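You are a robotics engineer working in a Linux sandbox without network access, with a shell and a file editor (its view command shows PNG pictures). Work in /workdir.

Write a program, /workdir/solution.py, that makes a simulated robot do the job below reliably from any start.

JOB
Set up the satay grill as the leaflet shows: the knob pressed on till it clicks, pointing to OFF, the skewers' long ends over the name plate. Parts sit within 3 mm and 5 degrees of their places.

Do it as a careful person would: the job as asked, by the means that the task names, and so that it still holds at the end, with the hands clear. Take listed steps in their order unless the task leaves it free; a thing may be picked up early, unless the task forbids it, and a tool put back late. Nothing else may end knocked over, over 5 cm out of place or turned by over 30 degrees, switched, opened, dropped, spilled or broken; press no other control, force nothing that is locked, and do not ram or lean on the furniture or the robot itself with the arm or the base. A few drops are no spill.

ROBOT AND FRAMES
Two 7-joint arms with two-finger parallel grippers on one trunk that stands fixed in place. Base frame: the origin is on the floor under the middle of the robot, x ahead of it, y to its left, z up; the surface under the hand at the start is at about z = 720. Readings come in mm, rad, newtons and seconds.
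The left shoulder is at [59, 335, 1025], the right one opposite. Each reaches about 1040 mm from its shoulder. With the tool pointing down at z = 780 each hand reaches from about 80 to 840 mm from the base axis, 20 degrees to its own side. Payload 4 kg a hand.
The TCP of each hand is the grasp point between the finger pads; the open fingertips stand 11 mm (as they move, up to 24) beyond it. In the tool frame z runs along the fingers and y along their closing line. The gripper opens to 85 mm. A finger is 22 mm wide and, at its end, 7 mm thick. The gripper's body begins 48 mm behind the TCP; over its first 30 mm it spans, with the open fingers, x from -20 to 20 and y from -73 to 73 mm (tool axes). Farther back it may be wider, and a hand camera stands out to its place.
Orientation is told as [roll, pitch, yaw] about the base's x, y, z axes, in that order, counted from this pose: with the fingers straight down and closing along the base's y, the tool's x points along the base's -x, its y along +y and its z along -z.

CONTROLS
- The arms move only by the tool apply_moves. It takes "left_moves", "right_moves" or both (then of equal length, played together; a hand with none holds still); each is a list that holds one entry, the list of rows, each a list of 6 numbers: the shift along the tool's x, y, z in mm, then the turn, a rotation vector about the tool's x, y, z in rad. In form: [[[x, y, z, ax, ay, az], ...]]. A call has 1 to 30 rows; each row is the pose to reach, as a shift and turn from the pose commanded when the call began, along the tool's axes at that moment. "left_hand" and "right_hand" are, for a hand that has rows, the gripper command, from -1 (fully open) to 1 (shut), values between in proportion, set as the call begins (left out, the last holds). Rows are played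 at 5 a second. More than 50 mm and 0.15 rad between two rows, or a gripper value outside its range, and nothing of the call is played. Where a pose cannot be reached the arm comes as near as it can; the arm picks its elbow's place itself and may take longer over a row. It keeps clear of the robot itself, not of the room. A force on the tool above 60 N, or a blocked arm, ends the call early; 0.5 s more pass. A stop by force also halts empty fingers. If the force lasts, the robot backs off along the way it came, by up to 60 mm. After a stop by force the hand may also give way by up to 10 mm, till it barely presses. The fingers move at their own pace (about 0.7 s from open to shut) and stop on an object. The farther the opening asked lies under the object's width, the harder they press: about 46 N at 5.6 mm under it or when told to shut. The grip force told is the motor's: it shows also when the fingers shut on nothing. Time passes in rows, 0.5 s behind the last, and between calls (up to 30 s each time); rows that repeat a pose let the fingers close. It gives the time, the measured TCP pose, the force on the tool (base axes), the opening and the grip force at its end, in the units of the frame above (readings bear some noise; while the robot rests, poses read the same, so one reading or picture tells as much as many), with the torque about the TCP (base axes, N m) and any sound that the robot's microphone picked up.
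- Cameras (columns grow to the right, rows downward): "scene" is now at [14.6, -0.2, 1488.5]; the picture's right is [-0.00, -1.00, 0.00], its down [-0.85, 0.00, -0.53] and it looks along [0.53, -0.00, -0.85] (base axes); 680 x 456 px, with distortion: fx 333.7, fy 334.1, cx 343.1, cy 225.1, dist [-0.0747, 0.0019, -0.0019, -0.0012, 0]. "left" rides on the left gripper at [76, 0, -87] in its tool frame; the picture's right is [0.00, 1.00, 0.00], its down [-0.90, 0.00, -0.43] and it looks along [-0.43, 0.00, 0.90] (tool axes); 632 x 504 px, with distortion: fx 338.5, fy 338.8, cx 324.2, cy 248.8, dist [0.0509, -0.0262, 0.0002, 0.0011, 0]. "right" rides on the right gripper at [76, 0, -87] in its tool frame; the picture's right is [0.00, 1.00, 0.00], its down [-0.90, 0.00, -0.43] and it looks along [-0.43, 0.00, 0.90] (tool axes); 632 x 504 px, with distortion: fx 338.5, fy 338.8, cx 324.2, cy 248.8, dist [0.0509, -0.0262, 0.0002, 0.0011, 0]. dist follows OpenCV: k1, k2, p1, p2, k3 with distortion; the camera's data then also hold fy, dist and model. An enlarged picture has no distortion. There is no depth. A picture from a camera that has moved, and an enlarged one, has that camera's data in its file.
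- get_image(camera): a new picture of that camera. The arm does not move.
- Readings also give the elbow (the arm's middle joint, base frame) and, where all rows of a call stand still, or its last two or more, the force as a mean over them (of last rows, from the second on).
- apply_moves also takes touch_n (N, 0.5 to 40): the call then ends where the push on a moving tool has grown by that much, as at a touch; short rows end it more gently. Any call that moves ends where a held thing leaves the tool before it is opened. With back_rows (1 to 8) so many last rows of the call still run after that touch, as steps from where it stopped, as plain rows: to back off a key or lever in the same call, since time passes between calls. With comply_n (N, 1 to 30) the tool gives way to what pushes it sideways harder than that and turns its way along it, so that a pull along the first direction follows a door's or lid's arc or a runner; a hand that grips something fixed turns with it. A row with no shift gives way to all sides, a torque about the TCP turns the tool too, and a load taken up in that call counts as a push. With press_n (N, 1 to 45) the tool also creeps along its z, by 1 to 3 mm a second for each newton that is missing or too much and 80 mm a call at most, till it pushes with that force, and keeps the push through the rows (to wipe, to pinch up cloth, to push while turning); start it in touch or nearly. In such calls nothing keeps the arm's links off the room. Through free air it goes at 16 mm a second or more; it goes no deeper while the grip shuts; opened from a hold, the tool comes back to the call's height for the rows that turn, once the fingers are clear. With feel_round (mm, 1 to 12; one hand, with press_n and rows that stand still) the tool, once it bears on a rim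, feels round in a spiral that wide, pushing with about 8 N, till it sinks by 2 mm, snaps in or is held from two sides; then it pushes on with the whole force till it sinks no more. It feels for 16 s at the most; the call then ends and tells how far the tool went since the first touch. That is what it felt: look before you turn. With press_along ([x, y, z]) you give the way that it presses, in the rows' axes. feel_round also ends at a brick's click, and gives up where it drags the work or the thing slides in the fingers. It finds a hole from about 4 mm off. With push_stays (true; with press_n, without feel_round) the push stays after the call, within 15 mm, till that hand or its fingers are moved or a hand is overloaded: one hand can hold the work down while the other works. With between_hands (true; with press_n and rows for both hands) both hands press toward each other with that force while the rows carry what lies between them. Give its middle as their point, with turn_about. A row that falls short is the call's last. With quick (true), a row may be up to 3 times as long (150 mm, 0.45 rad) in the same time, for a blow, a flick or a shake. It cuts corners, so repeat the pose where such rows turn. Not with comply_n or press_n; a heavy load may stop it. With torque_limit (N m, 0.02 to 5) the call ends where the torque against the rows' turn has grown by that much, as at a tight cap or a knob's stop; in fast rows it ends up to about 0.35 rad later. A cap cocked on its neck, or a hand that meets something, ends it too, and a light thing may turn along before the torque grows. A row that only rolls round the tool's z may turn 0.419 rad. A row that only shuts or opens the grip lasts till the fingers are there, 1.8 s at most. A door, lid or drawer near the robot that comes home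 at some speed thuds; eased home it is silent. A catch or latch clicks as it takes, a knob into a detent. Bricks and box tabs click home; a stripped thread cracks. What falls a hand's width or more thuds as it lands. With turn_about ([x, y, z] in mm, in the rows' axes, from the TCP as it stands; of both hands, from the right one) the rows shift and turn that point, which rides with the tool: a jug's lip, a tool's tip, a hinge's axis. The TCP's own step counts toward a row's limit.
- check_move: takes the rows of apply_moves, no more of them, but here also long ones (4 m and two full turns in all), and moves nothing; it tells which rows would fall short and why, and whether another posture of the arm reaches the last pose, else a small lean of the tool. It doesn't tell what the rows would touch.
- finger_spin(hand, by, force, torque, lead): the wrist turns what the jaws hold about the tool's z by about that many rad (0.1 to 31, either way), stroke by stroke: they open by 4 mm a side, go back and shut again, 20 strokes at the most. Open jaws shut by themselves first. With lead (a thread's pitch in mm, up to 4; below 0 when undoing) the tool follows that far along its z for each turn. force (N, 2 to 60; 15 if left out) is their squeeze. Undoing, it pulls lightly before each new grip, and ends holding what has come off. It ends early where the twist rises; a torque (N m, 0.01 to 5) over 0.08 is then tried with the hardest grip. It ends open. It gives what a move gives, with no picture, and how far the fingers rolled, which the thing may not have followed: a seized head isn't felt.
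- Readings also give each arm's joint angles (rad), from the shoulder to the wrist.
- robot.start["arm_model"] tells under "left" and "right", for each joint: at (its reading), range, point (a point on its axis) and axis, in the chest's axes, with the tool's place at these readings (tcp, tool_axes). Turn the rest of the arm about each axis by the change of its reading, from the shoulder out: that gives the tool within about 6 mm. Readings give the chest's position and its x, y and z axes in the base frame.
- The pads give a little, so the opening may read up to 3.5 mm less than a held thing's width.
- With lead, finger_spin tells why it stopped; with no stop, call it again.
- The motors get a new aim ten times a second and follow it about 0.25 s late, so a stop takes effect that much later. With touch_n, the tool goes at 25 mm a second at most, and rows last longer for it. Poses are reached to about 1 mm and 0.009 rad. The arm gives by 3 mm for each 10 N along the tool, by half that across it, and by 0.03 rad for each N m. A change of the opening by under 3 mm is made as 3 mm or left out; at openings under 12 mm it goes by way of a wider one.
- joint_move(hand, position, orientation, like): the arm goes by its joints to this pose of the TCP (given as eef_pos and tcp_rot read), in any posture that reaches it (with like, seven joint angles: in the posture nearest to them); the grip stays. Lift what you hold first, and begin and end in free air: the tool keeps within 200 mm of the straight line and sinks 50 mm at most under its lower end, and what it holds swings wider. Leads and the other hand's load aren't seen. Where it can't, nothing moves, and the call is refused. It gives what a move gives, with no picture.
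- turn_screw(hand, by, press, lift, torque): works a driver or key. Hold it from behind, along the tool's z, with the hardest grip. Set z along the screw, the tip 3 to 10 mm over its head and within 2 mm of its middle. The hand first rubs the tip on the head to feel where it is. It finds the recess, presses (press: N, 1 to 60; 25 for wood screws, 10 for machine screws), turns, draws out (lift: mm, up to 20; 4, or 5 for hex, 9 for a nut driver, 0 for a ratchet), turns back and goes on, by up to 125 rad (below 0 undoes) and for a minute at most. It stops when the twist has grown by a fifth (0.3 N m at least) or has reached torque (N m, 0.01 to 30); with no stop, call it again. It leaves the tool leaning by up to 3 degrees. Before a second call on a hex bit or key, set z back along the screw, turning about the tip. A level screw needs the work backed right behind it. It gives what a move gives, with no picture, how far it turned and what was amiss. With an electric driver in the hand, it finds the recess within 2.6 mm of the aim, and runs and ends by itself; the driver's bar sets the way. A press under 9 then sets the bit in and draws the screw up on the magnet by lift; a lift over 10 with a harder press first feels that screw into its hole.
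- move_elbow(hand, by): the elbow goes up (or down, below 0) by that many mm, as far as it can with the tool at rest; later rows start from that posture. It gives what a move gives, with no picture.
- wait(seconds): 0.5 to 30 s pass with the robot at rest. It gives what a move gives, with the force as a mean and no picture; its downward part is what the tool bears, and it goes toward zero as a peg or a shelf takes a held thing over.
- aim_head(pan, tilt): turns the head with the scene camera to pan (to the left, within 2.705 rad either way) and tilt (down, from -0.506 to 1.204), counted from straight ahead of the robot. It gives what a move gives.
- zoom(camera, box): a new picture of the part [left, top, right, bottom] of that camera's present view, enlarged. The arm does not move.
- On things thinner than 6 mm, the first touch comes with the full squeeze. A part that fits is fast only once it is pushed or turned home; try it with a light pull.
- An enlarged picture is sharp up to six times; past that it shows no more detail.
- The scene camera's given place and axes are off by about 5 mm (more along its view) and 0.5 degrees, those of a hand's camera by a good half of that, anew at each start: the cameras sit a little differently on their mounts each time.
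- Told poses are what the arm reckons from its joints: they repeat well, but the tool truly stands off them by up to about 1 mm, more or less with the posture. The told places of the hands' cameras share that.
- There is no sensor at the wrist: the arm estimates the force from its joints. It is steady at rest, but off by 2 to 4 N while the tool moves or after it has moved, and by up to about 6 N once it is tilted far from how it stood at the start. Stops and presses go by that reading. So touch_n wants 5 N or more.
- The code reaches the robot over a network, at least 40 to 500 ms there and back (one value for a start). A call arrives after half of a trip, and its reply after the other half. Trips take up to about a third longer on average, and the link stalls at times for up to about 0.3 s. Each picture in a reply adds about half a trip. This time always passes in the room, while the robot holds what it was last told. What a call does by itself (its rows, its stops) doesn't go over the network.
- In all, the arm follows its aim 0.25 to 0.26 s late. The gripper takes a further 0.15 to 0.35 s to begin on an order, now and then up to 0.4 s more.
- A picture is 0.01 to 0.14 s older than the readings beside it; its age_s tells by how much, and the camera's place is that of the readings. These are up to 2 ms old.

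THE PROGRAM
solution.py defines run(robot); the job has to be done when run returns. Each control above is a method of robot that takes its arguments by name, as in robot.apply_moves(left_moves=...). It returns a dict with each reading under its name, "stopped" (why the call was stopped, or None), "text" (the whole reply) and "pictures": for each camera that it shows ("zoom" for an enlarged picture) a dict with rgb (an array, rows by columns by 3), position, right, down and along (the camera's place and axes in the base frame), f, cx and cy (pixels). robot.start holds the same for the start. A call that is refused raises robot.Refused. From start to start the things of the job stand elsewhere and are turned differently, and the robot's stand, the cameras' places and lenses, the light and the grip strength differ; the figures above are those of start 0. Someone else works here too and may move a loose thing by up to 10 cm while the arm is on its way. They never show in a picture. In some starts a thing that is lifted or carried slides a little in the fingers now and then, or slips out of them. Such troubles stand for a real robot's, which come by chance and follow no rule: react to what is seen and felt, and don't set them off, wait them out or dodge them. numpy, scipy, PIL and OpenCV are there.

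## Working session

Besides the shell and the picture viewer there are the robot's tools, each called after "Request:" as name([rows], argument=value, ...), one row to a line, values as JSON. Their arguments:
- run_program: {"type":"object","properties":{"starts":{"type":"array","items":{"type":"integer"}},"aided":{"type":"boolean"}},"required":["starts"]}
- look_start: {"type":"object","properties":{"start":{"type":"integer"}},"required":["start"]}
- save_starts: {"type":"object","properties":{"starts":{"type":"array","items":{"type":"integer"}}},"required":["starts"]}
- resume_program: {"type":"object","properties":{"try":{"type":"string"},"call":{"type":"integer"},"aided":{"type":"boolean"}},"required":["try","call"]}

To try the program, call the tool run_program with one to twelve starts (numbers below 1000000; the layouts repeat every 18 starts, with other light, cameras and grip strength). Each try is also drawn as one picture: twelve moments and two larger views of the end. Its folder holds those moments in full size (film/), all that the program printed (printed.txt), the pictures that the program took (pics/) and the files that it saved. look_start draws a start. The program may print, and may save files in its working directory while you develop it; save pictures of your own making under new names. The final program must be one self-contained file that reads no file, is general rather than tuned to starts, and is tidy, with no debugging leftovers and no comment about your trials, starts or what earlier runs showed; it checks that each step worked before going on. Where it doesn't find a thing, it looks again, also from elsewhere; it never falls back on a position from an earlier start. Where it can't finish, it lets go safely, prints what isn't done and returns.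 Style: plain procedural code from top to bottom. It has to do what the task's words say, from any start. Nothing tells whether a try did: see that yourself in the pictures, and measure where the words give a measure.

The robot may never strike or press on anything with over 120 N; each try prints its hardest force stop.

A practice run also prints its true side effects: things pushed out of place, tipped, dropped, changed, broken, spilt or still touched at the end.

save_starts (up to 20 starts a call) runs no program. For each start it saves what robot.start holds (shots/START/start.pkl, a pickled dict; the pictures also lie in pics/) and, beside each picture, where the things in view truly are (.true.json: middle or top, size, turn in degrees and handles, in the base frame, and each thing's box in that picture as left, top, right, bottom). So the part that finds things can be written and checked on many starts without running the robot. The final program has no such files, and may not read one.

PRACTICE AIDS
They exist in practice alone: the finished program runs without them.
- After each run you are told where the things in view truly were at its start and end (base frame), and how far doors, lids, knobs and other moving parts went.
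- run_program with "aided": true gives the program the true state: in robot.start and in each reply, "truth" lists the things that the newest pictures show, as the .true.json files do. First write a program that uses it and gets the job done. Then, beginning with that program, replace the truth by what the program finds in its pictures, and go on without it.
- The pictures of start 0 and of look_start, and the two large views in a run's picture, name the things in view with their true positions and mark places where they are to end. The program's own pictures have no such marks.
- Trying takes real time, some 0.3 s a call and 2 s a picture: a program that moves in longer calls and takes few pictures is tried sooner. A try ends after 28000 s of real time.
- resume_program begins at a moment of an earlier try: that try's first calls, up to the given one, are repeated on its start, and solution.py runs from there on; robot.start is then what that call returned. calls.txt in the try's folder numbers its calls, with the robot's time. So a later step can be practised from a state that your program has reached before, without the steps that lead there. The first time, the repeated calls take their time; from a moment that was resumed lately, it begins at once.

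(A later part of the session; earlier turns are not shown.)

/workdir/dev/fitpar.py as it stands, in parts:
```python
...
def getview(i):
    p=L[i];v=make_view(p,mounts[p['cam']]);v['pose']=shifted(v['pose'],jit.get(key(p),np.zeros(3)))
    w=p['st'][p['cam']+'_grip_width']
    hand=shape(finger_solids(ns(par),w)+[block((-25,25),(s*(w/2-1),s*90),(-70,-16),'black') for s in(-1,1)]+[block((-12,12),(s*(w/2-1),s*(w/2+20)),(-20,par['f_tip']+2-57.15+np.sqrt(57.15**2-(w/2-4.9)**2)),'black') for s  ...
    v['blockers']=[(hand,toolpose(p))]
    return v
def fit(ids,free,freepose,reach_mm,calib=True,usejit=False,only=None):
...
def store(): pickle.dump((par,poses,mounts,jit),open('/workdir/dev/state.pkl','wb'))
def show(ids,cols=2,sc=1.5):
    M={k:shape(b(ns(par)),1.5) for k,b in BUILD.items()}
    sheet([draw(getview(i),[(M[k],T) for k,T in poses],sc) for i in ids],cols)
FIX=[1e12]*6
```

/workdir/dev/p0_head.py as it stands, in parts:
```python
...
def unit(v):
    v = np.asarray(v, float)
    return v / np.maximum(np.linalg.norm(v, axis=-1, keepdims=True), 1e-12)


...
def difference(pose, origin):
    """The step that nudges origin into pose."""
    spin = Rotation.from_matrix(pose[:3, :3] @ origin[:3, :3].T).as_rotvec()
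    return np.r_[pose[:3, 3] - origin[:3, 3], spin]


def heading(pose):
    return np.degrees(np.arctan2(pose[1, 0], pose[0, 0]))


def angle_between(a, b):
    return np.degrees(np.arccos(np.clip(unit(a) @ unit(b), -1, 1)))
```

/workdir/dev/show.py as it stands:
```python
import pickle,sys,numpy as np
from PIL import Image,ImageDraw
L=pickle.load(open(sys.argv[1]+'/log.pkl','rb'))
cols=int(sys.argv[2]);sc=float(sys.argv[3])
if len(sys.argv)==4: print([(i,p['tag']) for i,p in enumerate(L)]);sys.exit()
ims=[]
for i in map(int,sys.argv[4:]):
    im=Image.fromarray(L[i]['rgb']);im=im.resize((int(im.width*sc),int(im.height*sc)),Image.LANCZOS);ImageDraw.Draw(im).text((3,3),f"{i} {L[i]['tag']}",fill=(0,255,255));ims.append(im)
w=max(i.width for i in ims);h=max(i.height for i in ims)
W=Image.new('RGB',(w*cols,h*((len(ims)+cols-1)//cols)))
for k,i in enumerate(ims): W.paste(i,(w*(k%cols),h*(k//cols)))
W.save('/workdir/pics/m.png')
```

View /workdir/pics/m.png

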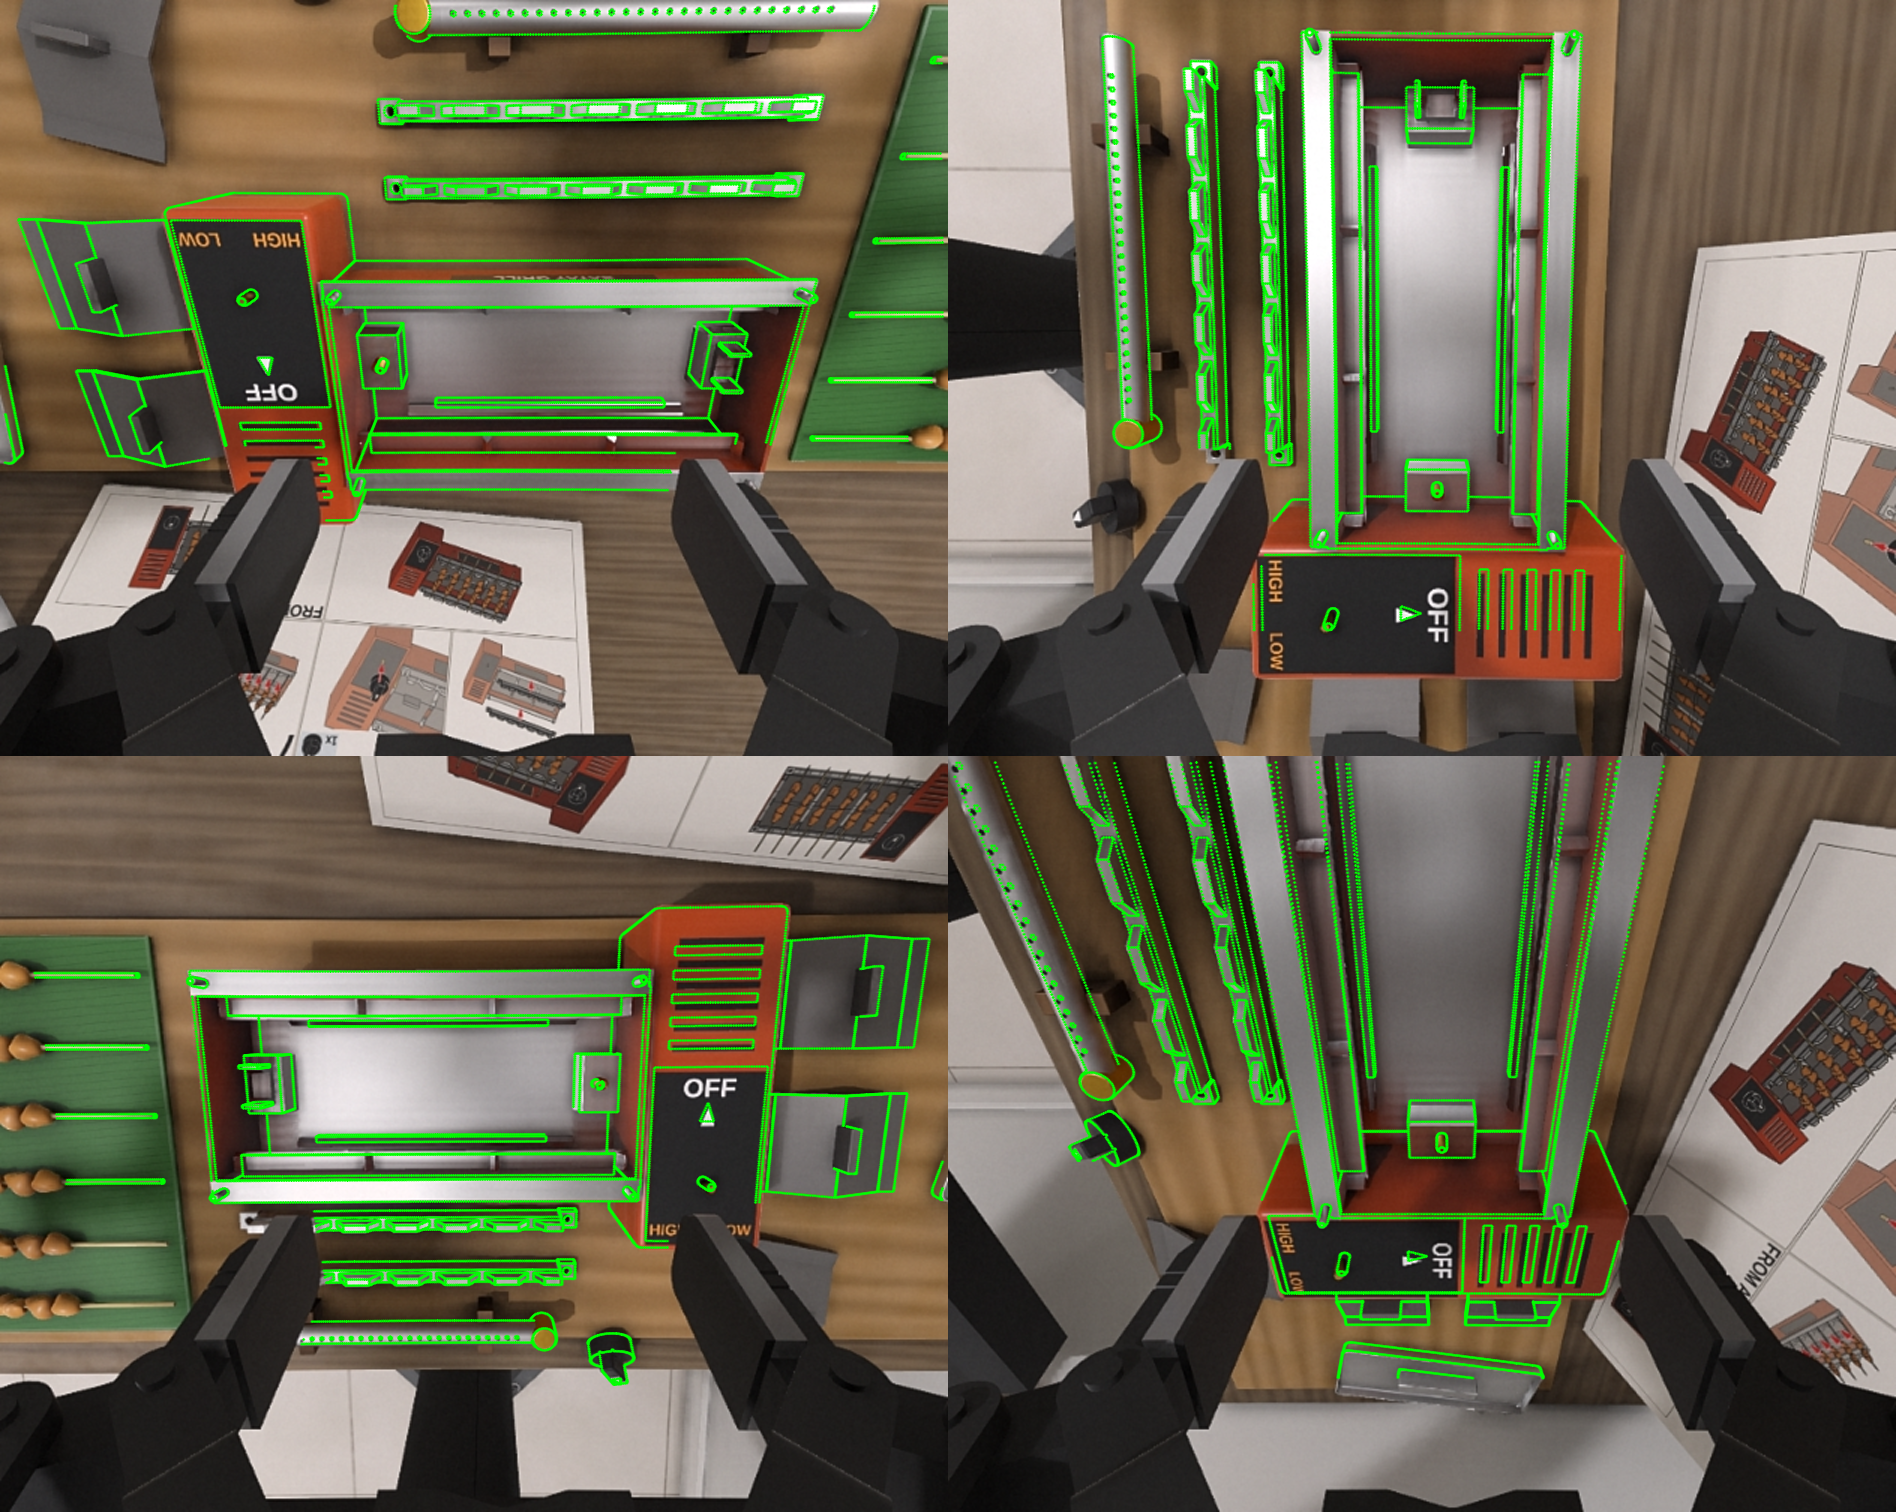

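```bash
cd /workdir; export OMP_NUM_THREADS=1 OPENBLAS_NUM_THREADS=1; cat > dev/f2.py <<'E'
exec(open('/workdir/dev/fitpar.py').read())
par.update(slot_x0=23.5,slot_dx=14,gd_y0=-102,gd_y1=97,gd_x=41,gd_z=19)
ids=[i for i,p in enumerate(L) if i<57 or i>62]
free=[k for k in par if not k.startswith(('f_','div','s_m')) and k not in('b_z','fl_t','t_t','l_t')]
def fp(k,j): return FIX if k=='grill' else [5,5,1e12,1e12,1e12,1e5] if k in('rail','tent','liner') else [5,5,1e12,1e12,1e12,1e5] if k in('burner','skewer') else [1,1,1,100,100,100]
for r in(2.5,2,2,1.5,1.5,1,1,1,.7,.7,.7,.5,.5):
    fit(ids,free,fp,r,usejit=r<1.6)
store()
print({k:round(float(v),2) for k,v in par.items()})
for k,T in poses: print(k,T[:3,3].round(2),round(heading(T),2),round(angle_between(T[:3,2],(0,0,1)),1))
print(np.array(list(jit.values())).round(1).T, difference(mounts['left'],np.eye(4)))
show([8,9,5,6,36,37,45,52,51],3,1)
E
time python3 dev/f2.py
```

```text
2.5 {'grill': 0.86, 'rail': 0.52, 'burner': 0.79, 'tent': 0.55, 'liner': 0.61, 'skewer': 0.5, 'knob': 0.81} [-1.6781e+00 -1.6081e+00  5.7800e-01 -4.5000e-03 -1.0000e-03  0.0000e+00]
2 {'grill': 0.69, 'rail': 0.34, 'burner': 0.61, 'tent': 0.34, 'liner': 0.36, 'skewer': 0.3, 'knob': 0.38} [-1.7231e+00 -1.6573e+00  5.8200e-01 -4.5000e-03 -1.0000e-03  0.0000e+00]
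2 {'grill': 0.62, 'rail': 0.31, 'burner': 0.56, 'tent': 0.33, 'liner': 0.29, 'skewer': 0.23, 'knob': 0.32} [-1.7161e+00 -1.6697e+00  5.6890e-01 -4.5000e-03 -1.1000e-03 -0.0000e+00]
1.5 {'grill': 0.52, 'rail': 0.3, 'burner': 0.52, 'tent': 0.32, 'liner': 0.26, 'skewer': 0.2, 'knob': 0.29} [-1.6978e+00 -1.7233e+00  7.5180e-01 -4.3000e-03 -1.2000e-03  1.0000e-04]
1.5 {'grill': 0.45, 'rail': 0.28, 'burner': 0.5, 'tent': 0.24, 'liner': 0.22, 'skewer': 0.17, 'knob': 0.25} [-1.6913e+00 -1.7717e+00  8.1340e-01 -4.3000e-03 -1.2000e-03  2.0000e-04]
1 {'grill': 0.39, 'rail': 0.27, 'burner': 0.47, 'tent': 0.22, 'liner': 0.21, 'skewer': 0.17, 'knob': 0.24} [-1.7147e+00 -1.7435e+00  7.8980e-01 -4.3000e-03 -1.1000e-03  2.0000e-04]
1 {'grill': 0.37, 'rail': 0.27, 'burner': 0.48, 'tent': 0.22, 'liner': 0.21, 'skewer': 0.16, 'knob': 0.24} [-1.7240e+00 -1.7101e+00  7.7530e-01 -4.2000e-03 -1.1000e-03  2.0000e-04]
1 {'grill': 0.36, 'rail': 0.27, 'burner': 0.48, 'tent': 0.22, 'liner': 0.2, 'skewer': 0.16, 'knob': 0.24} [-1.7302e+00 -1.6780e+00  7.6350e-01 -4.1000e-03 -1.1000e-03  2.0000e-04]
0.7 {'grill': 0.34, 'rail': 0.27, 'burner': 0.47, 'tent': 0.21, 'liner': 0.2, 'skewer': 0.15, 'knob': 0.23} [-1.7544e+00 -1.6558e+00  7.2850e-01 -4.1000e-03 -1.0000e-03  2.0000e-04]
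0.7 {'grill': 0.33, 'rail': 0.27, 'burner': 0.47, 'tent': 0.21, 'liner': 0.2, 'skewer': 0.15, 'knob': 0.23} [-1.7694e+00 -1.6376e+00  7.0920e-01 -4.1000e-03 -9.0000e-04  2.0000e-04]
0.7 {'grill': 0.33, 'rail': 0.27, 'burner': 0.47, 'tent': 0.21, 'liner': 0.2, 'skewer': 0.15, 'knob': 0.23} [-1.7793e+00 -1.6248e+00  6.9710e-01 -4.0000e-03 -9.0000e-04  3.0000e-04]
0.5 {'grill': 0.32, 'rail': 0.26, 'burner': 0.47, 'tent': 0.21, 'liner': 0.2, 'skewer': 0.15, 'knob': 0.23} [-1.7878e+00 -1.6059e+00  6.8660e-01 -4.0000e-03 -9.0000e-04  3.0000e-04]
0.5 {'grill': 0.32, 'rail': 0.26, 'burner': 0.46, 'tent': 0.21, 'liner': 0.2, 'skewer': 0.15, 'knob': 0.22} [-1.7938e+00 -1.5924e+00  6.8050e-01 -3.9000e-03 -8.0000e-04  3.0000e-04]
{'fl_in': 55.11, 'fl_out': 69.13, 'fl_y0': -137.53, 'fl_y1': 128.89, 'fl_z': 84.33, 'fl_t': 2.0, 'pin_x': 62.01, 'pin_y0': -128.53, 'pin_y1': 119.88, 'pin_r': 2.5, 'pin_top': 97.74, 'con_x': 105.63, 'con_y0': -213.6, 'con_y1': -137.12, 'con_z': 79.78, 'con_r': 7.45, 'pan_x0': -99.52, 'pan_x1': 9.86, 'pan_y0': -210.18, 'pan_y1': -142.64, 'sh_x': -59.89, 'sh_y': -176.54, 'sh_r': 2.98, 'sh_top': 91.64, 'tri_a': -23.22, 'tri_b': -11.28, 'tri_w': 4.4, 'slot_x0': 22.05, 'slot_dx': 14.06, 'slot_w': 3.89, 'slot_y0': -200.25, 'slot_y1': -152.57, 'wall_in': 61.98, 'wall_out': 62.8, 'wall_y0': -134.34, 'wall_y1': 125.86, 'wall_y1o': 128.7, 'wall_z': 84.65, 'floor_z': 17.45, 'body_z': 8.19, 'led_x': 42.96, 'led_z': 57.2, 'led_y0': -127.6, 'led_y1': 119.18, 'jet_y': -119.43, 'jet_r': 3.84, 'jet_top': 47.53, 'blk_x': 19.93, 'blk_z': 35.67, 'blk_y0': -104.83, 'blk_y1': 99.73, 'sad_x': 13.86, 'sad_z': 54.9, 'sad_y0': 105.73, 'sad_y1': 117.67, 'gd_x': 40.47, 'gd_z': 18.91, 'gd_y0': -102.22, 'gd_y1': 97.58, 'div_y0': -42.0, 'div_y1': 38.0, 'r_len': 131.04, 'r_hole': 124.15,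 'r_hr': 3.14, 'r_ew': 6.45, 'r_eh': 7.38, 'r_bar': 116.98, 'r_bw': 5.07, 'r_bh': 15.63, 'r_th': 25.62, 'r_tw': 3.02, 'r_p': 38.05, 'r_n0': 2.13, 'r_n1': 9.94, 'b_r': 8.11, 'b_end': -125.17, 'b_cap': 114.44, 'b_cr': 9.38, 'b_c0': -11.53, 'b_c1': 10.26, 'b_z': 0.0, 'b_h0': 94.87, 'b_dh': 7.57, 'b_hr': 1.21, 't_l': 38.15, 't_w': 54.14, 't_b': 41.97, 't_t': 2.0, 't_h': 16.45, 't_fl': 15.95, 't_fw': 2.99, 't_fh': 31.6, 'l_l': 99.23, 'l_w': 39.19, 'l_h': 9.86, 'l_r': 5.75, 'l_l0': 98.08, 'l_w0': 37.88, 'l_fl': 39.44, 'l_fw': 5.73, 'l_fh': 17.53, 'l_t': 1.5, 'k_r': 18.02, 'k_h': 13.0, 'k_fl': 17.47, 'k_fw': 5.91, 'k_fh': 28.04, 'k_fr': 2.06, 'k_a': 16.48, 'k_b': 1.77, 'k_w': 3.92, 'k_az': 28.41, 's_r': 1.75, 's_a': 94.25, 's_b': -99.25, 's_tip': -86.5, 's_m0': 24.0, 's_m1': -62.0, 'f_w': 11.0, 'f_t': 7.0, 'f_tip': 24.0, 'f_len': 37.5, 'f_c': 4.9, 'f_in': 0.0, 'f_r': 3.0}
grill [585.  -0. 735.] 0.0 0.0
rail [475.91  20.67 735.  ] -90.0 0.0
rail [432.89  20.67 735.  ] -90.0 0.0
burner [388.54  29.99 756.  ] -89.95 0.0
tent [ 535.15 -300.44  735.  ] 0.01 0.0
tent [ 645.21 -300.38  735.  ] -0.0 0.0
liner [ 581.34 -441.58  735.  ] 168.2 0.0
knob [ 364.78 -142.28  730.18] -146.01 38.0
skewer [409.7  300.11 748.  ] -89.93 0.0
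skewer [459.74 300.05 748.  ] -89.94 0.0
skewer [509.82 300.08 748.  ] -89.94 0.0
skewer [559.88 300.11 748.  ] -89.95 0.0
skewer [609.99 300.09 748.  ] -89.93 0.0
skewer [660.11 300.1  748.  ] -90.01 0.0
[[-0.   0.1  0.  -0.   0.  -0.   0.1 -0.1 -0.1 -0.3 -0.2  0.   0.   0.2
   0.2 -0.3 -0.2  0.1  0.2  0.2 -0.1  0.1  0.1  0.  -0.1 -0. ]
 [ 0.4 -0.3  0.2  0.2 -0.   0.2 -0.   0.1 -0.1  0.2  0.1 -0.3  0.  -0.
  -0.1  0.  -0.4 -0.   0.  -0.3 -0.   0.   0.1  0.  -0.   0. ]
 [-0.  -0.1  0.1 -0.1 -0.2  0.   0.1  0.2 -0.4 -0.4 -0.2  0.2  0.1  0.
   0.3  0.1 -0.  -0.2 -0.   0.  -0.1  0.1  0.  -0.1  0.2 -0. ]] [ 0.71758576 -0.93262726 -0.83757702 -0.00306133 -0.00678829  0.00404543]
real	2m59.394s
user	2m58.810s
sys	0m0.520s
```

View /workdir/pics/m.png

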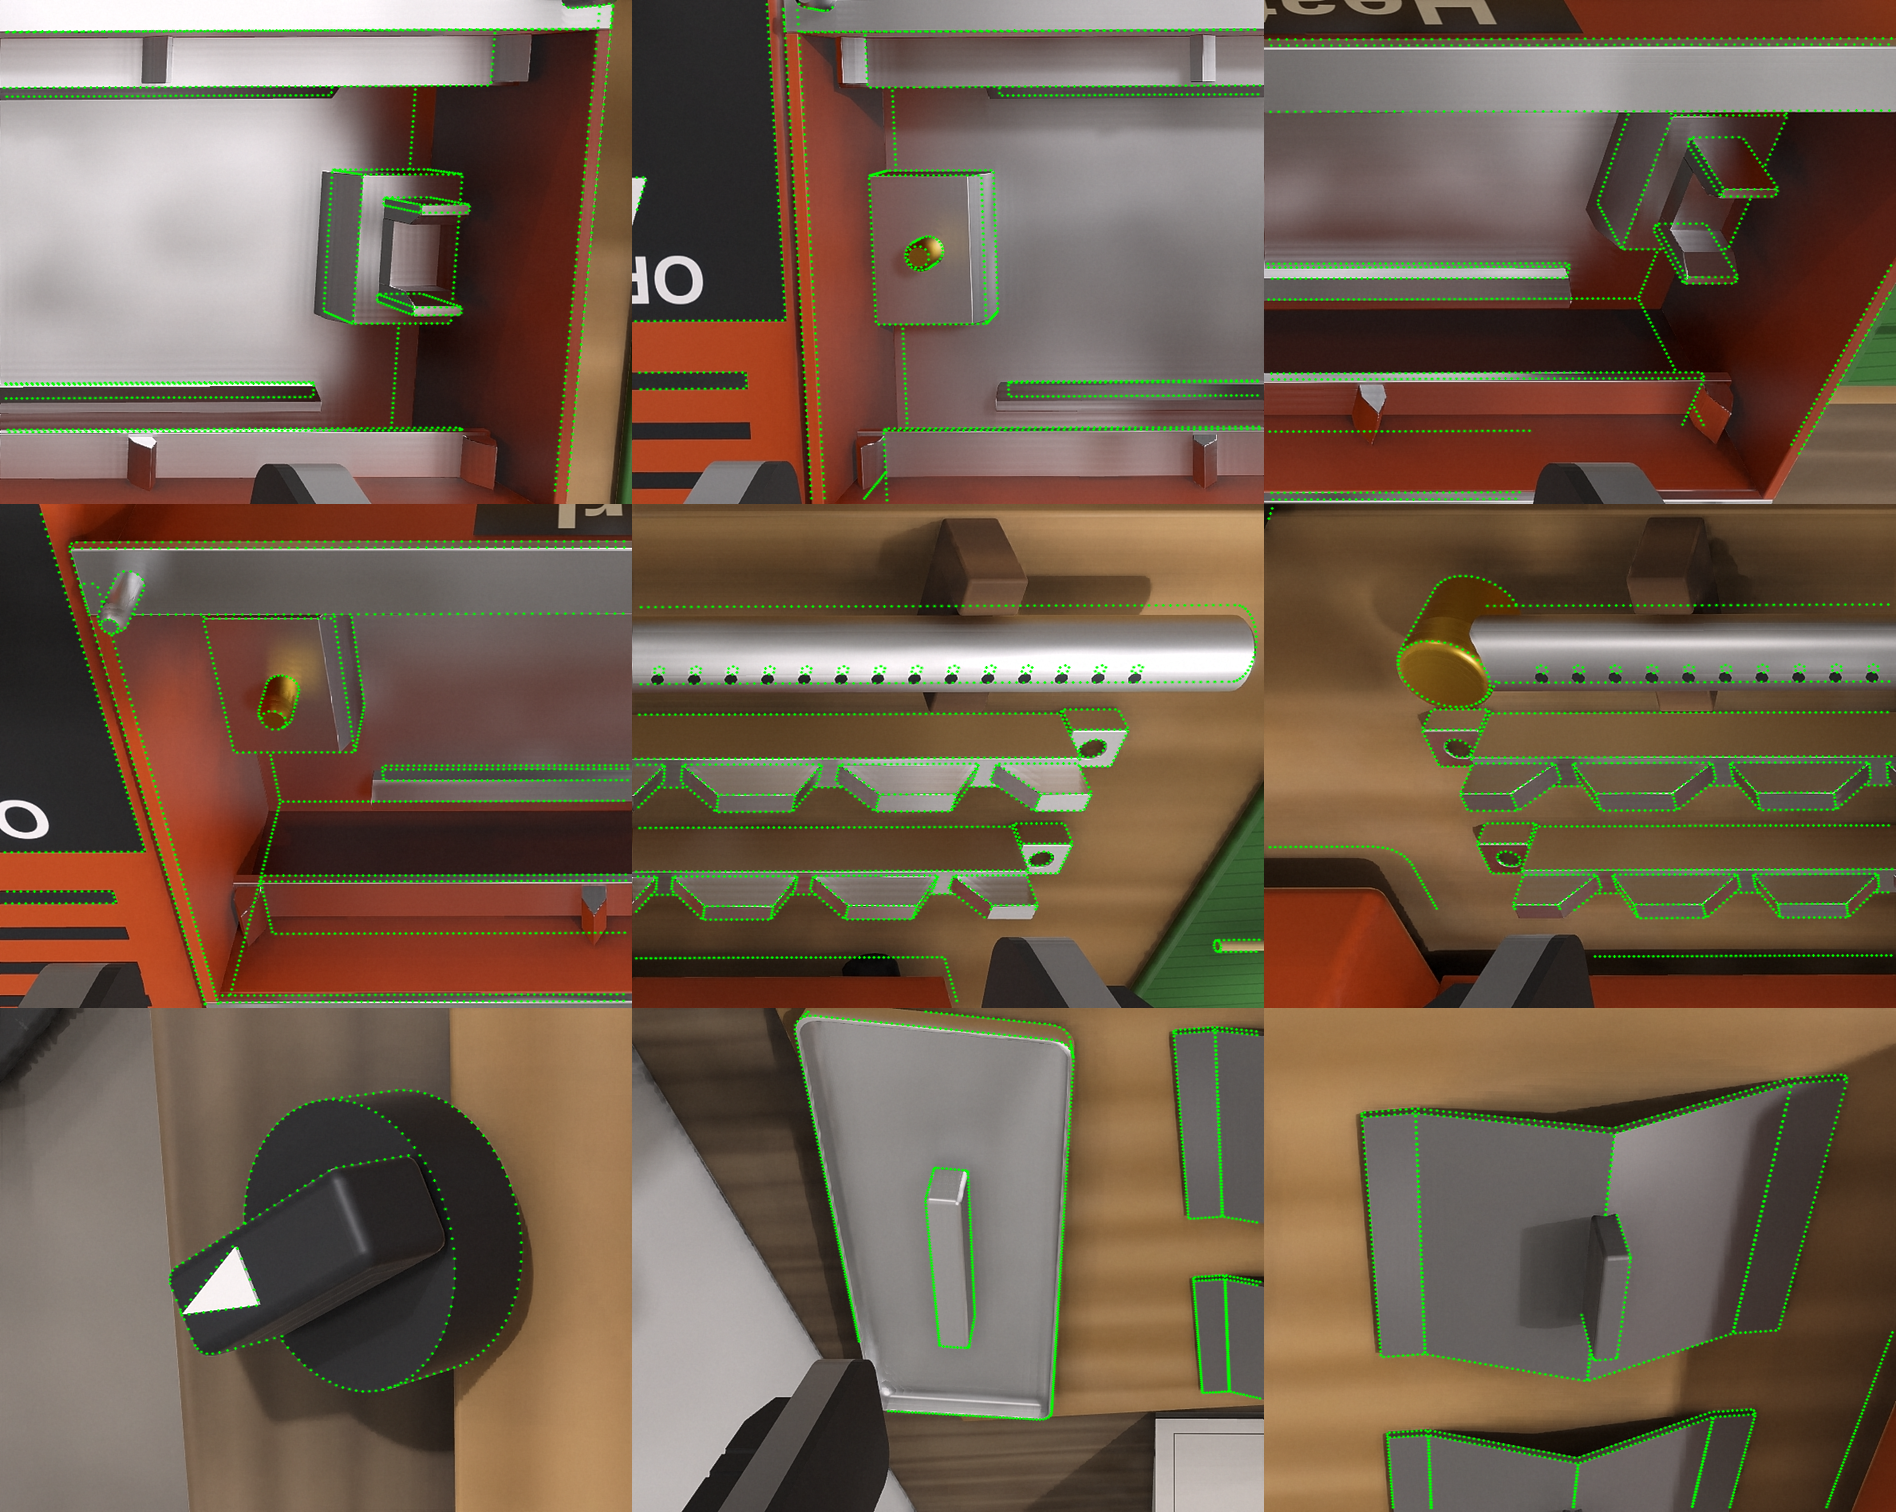

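```bash
cd /workdir; export OMP_NUM_THREADS=1 OPENBLAS_NUM_THREADS=1; cat > dev/f3.py <<'E'
exec(open('/workdir/dev/fitpar.py').read())
O=np.array([585,-4.33,735])
def ray(i,u,v):
    V=getview(i);K=np.array([[V['focal'][0],0,V['centre'][0]],[0,V['focal'][1],V['centre'][1]],[0,0,1]])
    x,y=cv2.undistortPoints(np.array([[[u%632,v%504]]],float),K,V['lens'])[0,0]
    return V['pose'][:3,3],unit(V['pose'][:3,:3]@[x,y,1])
def tri(name,*obs):
    A=np.zeros((3,3));b=np.zeros(3);rs=[]
    for i,u,v in obs:
        c,d=ray(i,u,v);M=np.eye(3)-np.outer(d,d);A+=M;b+=M@c;rs.append((c,M))
    X=np.linalg.solve(A,b);print(name,(X-O).round(1),[round(float(np.linalg.norm(M@(X-c))),1) for c,M in rs]);return X
def on(name,i,ax,val,*uv):
    o=[]
    for u,v in uv:
        c,d=ray(i,u,v);o.append((c+d*(val+O[ax]-c[ax])/d[ax]-O).round(1).tolist())
    print(name,o)
tri('floor corner',(5,1030,813),(1,1016,431))
tri('floor corner',(6,1532,811),(2,1567,431))
tri('blk foot',(1,916,305),(5,954,714),(8,314,1320))
tri('blk top',(1,964,335),(5,990,752),(8,355,1331))
tri('jblk top',(2,1648,335),(6,1603,751),(9,973,1332))
tri('jblk ch',(2,1675,318),(6,1627,730),(9,997,1322))
tri('guide bot',(1,905,379),(5,934,773),(8,314,1392))
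tri('guide top',(1,911,410),(5,939,805),(8,321,1412))
tri('guide top2',(2,1679,412),(6,1636,802),(9,996,1414))
tri('div foot l',(5,729,886),(8,129,1444),(1,688,474))
tri('div foot r',(5,751,886),(8,153,1444),(1,712,474))
tri('div sh l',(5,729,902),(8,133,1453))
tri('div sh r',(5,754,902),(8,157,1453))
tri('div top',(5,745,921),(8,145,1456))
tri('div top back',(5,742,947),(8,145,1497))
tri('div2 top',(6,1857,915),(9,1207,1453))
tri('div2 top back',(6,1858,944),(9,1207,1494))
tri('div2 foot',(6,1846,885),(9,1194,1441))
tri('div2 foot',(6,1869,885),(9,1216,1441))
tri('saddle v',(1,1004,311),(5,1037,733),(8,393,1295))
tri('saddle v2',(1,1015,233),(5,1058,675),(8,395,1233))
on('end div',8,2,57.2,(494,1092),(463,1441),(490,1441))
on('end div',9,2,57.2,(866,1093),(886,1441),(861,1441))
on('ledge back',5,0,62,(800,917),(800,813))
on('console',37,0,-105.6,(60,1393),(30,1393))
on('skewer',64,2,13,(681,1177),(889,1177),(1137,1175),(1210,1175),(1235,1174))
on('board',56,2,0,(175,132),(300,132),(250,356))
on('table',56,2,-15,(120,92),(184,330),(400,91))
on('leaflet',56,2,-15,(275,363),(385,365))
on('leaflet',20,2,-15,(1512,551),(1895,592))
on('cradle',39,2,25,(916,1016),(968,1016),(916,1046),(966,1134),(916,1168))
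tri('cradle',(39,967,1014),(36,1630,519))
tri('cradle',(39,967,1049),(36,1648,614))
tri('cradle',(39,917,1049),(36,1590,614))
tri('cradle',(40,1675,1047),(37,370,1117))
E
python3 dev/f3.py; python3 dev/show.py runs/004_start0 3 1 15 25 21 22 30 66
```

```text
floor corner [ 55.5 131.2  19.5] [0.3, 0.3]
floor corner [  55.3 -130.2   19.2] [0.1, 0.1]
blk foot [ 19.6 100.1  20.9] [0.1, 0.1, 0.1]
blk top [ 20.1 105.2  35.4] [1.1, 0.8, 0.3]
jblk top [  20.2 -104.2   35.1] [0.1, 0.1, 0.2]
jblk ch [ 18.7 -98.8  28.9] [0.1, 0.3, 0.2]
guide bot [ 40.5 101.2  19.9] [0.2, 0.4, 0.4]
guide top [ 44.1 100.2  28.6] [0.1, 0.1, 0.1]
guide top2 [  45.4 -100.    26.6] [0.3, 0.1, 0.1]
div foot l [44.3 39.8 57. ] [0.2, 0.3, 0.2]
div foot r [44.3 45.4 57.1] [0.1, 0.1, 0.1]
div sh l [45.3 39.3 61.4] [0.0, 0.0]
div sh r [45.3 45.4 61.4] [0.0, 0.0]
div top [43.7 40.8 68.9] [0.6, 0.6]
div top back [54.5 41.9 67.6] [0.9, 0.9]
div2 top [ 43.9 -41.8  67.6] [0.4, 0.4]
div2 top back [ 54.4 -41.7  67.6] [0.2, 0.2]
div2 foot [ 43.8 -44.8  57.9] [0.1, 0.1]
div2 foot [ 43.9 -39.2  57.9] [0.1, 0.1]
saddle v [  9.8 111.1  41.4] [1.2, 0.9, 0.7]
saddle v2 [ -7.  111.4  39.4] [0.2, 0.4, 0.3]
end div [[-43.2, 124.4, 57.2], [43.9, 123.7, 57.2], [43.9, 130.5, 57.2]]
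end div [[-43.4, -123.5, 57.2], [43.7, -122.6, 57.2], [43.6, -128.9, 57.2]]
ledge back [[62.0, 62.2, 51.2], [62.0, 71.2, 12.4]]
console [[-105.6, -148.6, 15.3], [-105.6, -156.8, 15.2]]
skewer [[-125.0, 210.0, 13.0], [-124.7, 282.4, 13.0], [-125.0, 368.2, 13.0], [-124.9, 393.4, 13.0], [-125.3, 402.0, 13.0]]
board [[-214.4, -463.2, 0.0], [-215.1, -324.2, 0.0], [112.4, -411.1, 0.0]]
table [[-253.6, -520.9, -15.0], [74.0, -510.5, -15.0], [-255.6, -213.5, -15.0]]
leaflet [[141.4, -376.5, -15.0], [145.8, -198.8, -15.0]]
leaflet [[180.9, 45.1, -15.0], [135.4, -372.1, -15.0]]
cradle [[-213.0, 98.1, 25.0], [-212.9, 110.0, 25.0], [-206.3, 98.3, 25.0], [-186.1, 110.2, 25.0], [-178.4, 98.8, 25.0]]
cradle [-215.7  113.4    3.7] [3.6, 3.6]
cradle [-205.7  110.7   22.8] [0.0, 0.0]
cradle [-205.8   99.    22.8] [0.2, 0.2]
cradle [-206.   -40.6   23. ] [0.3, 0.3]
```

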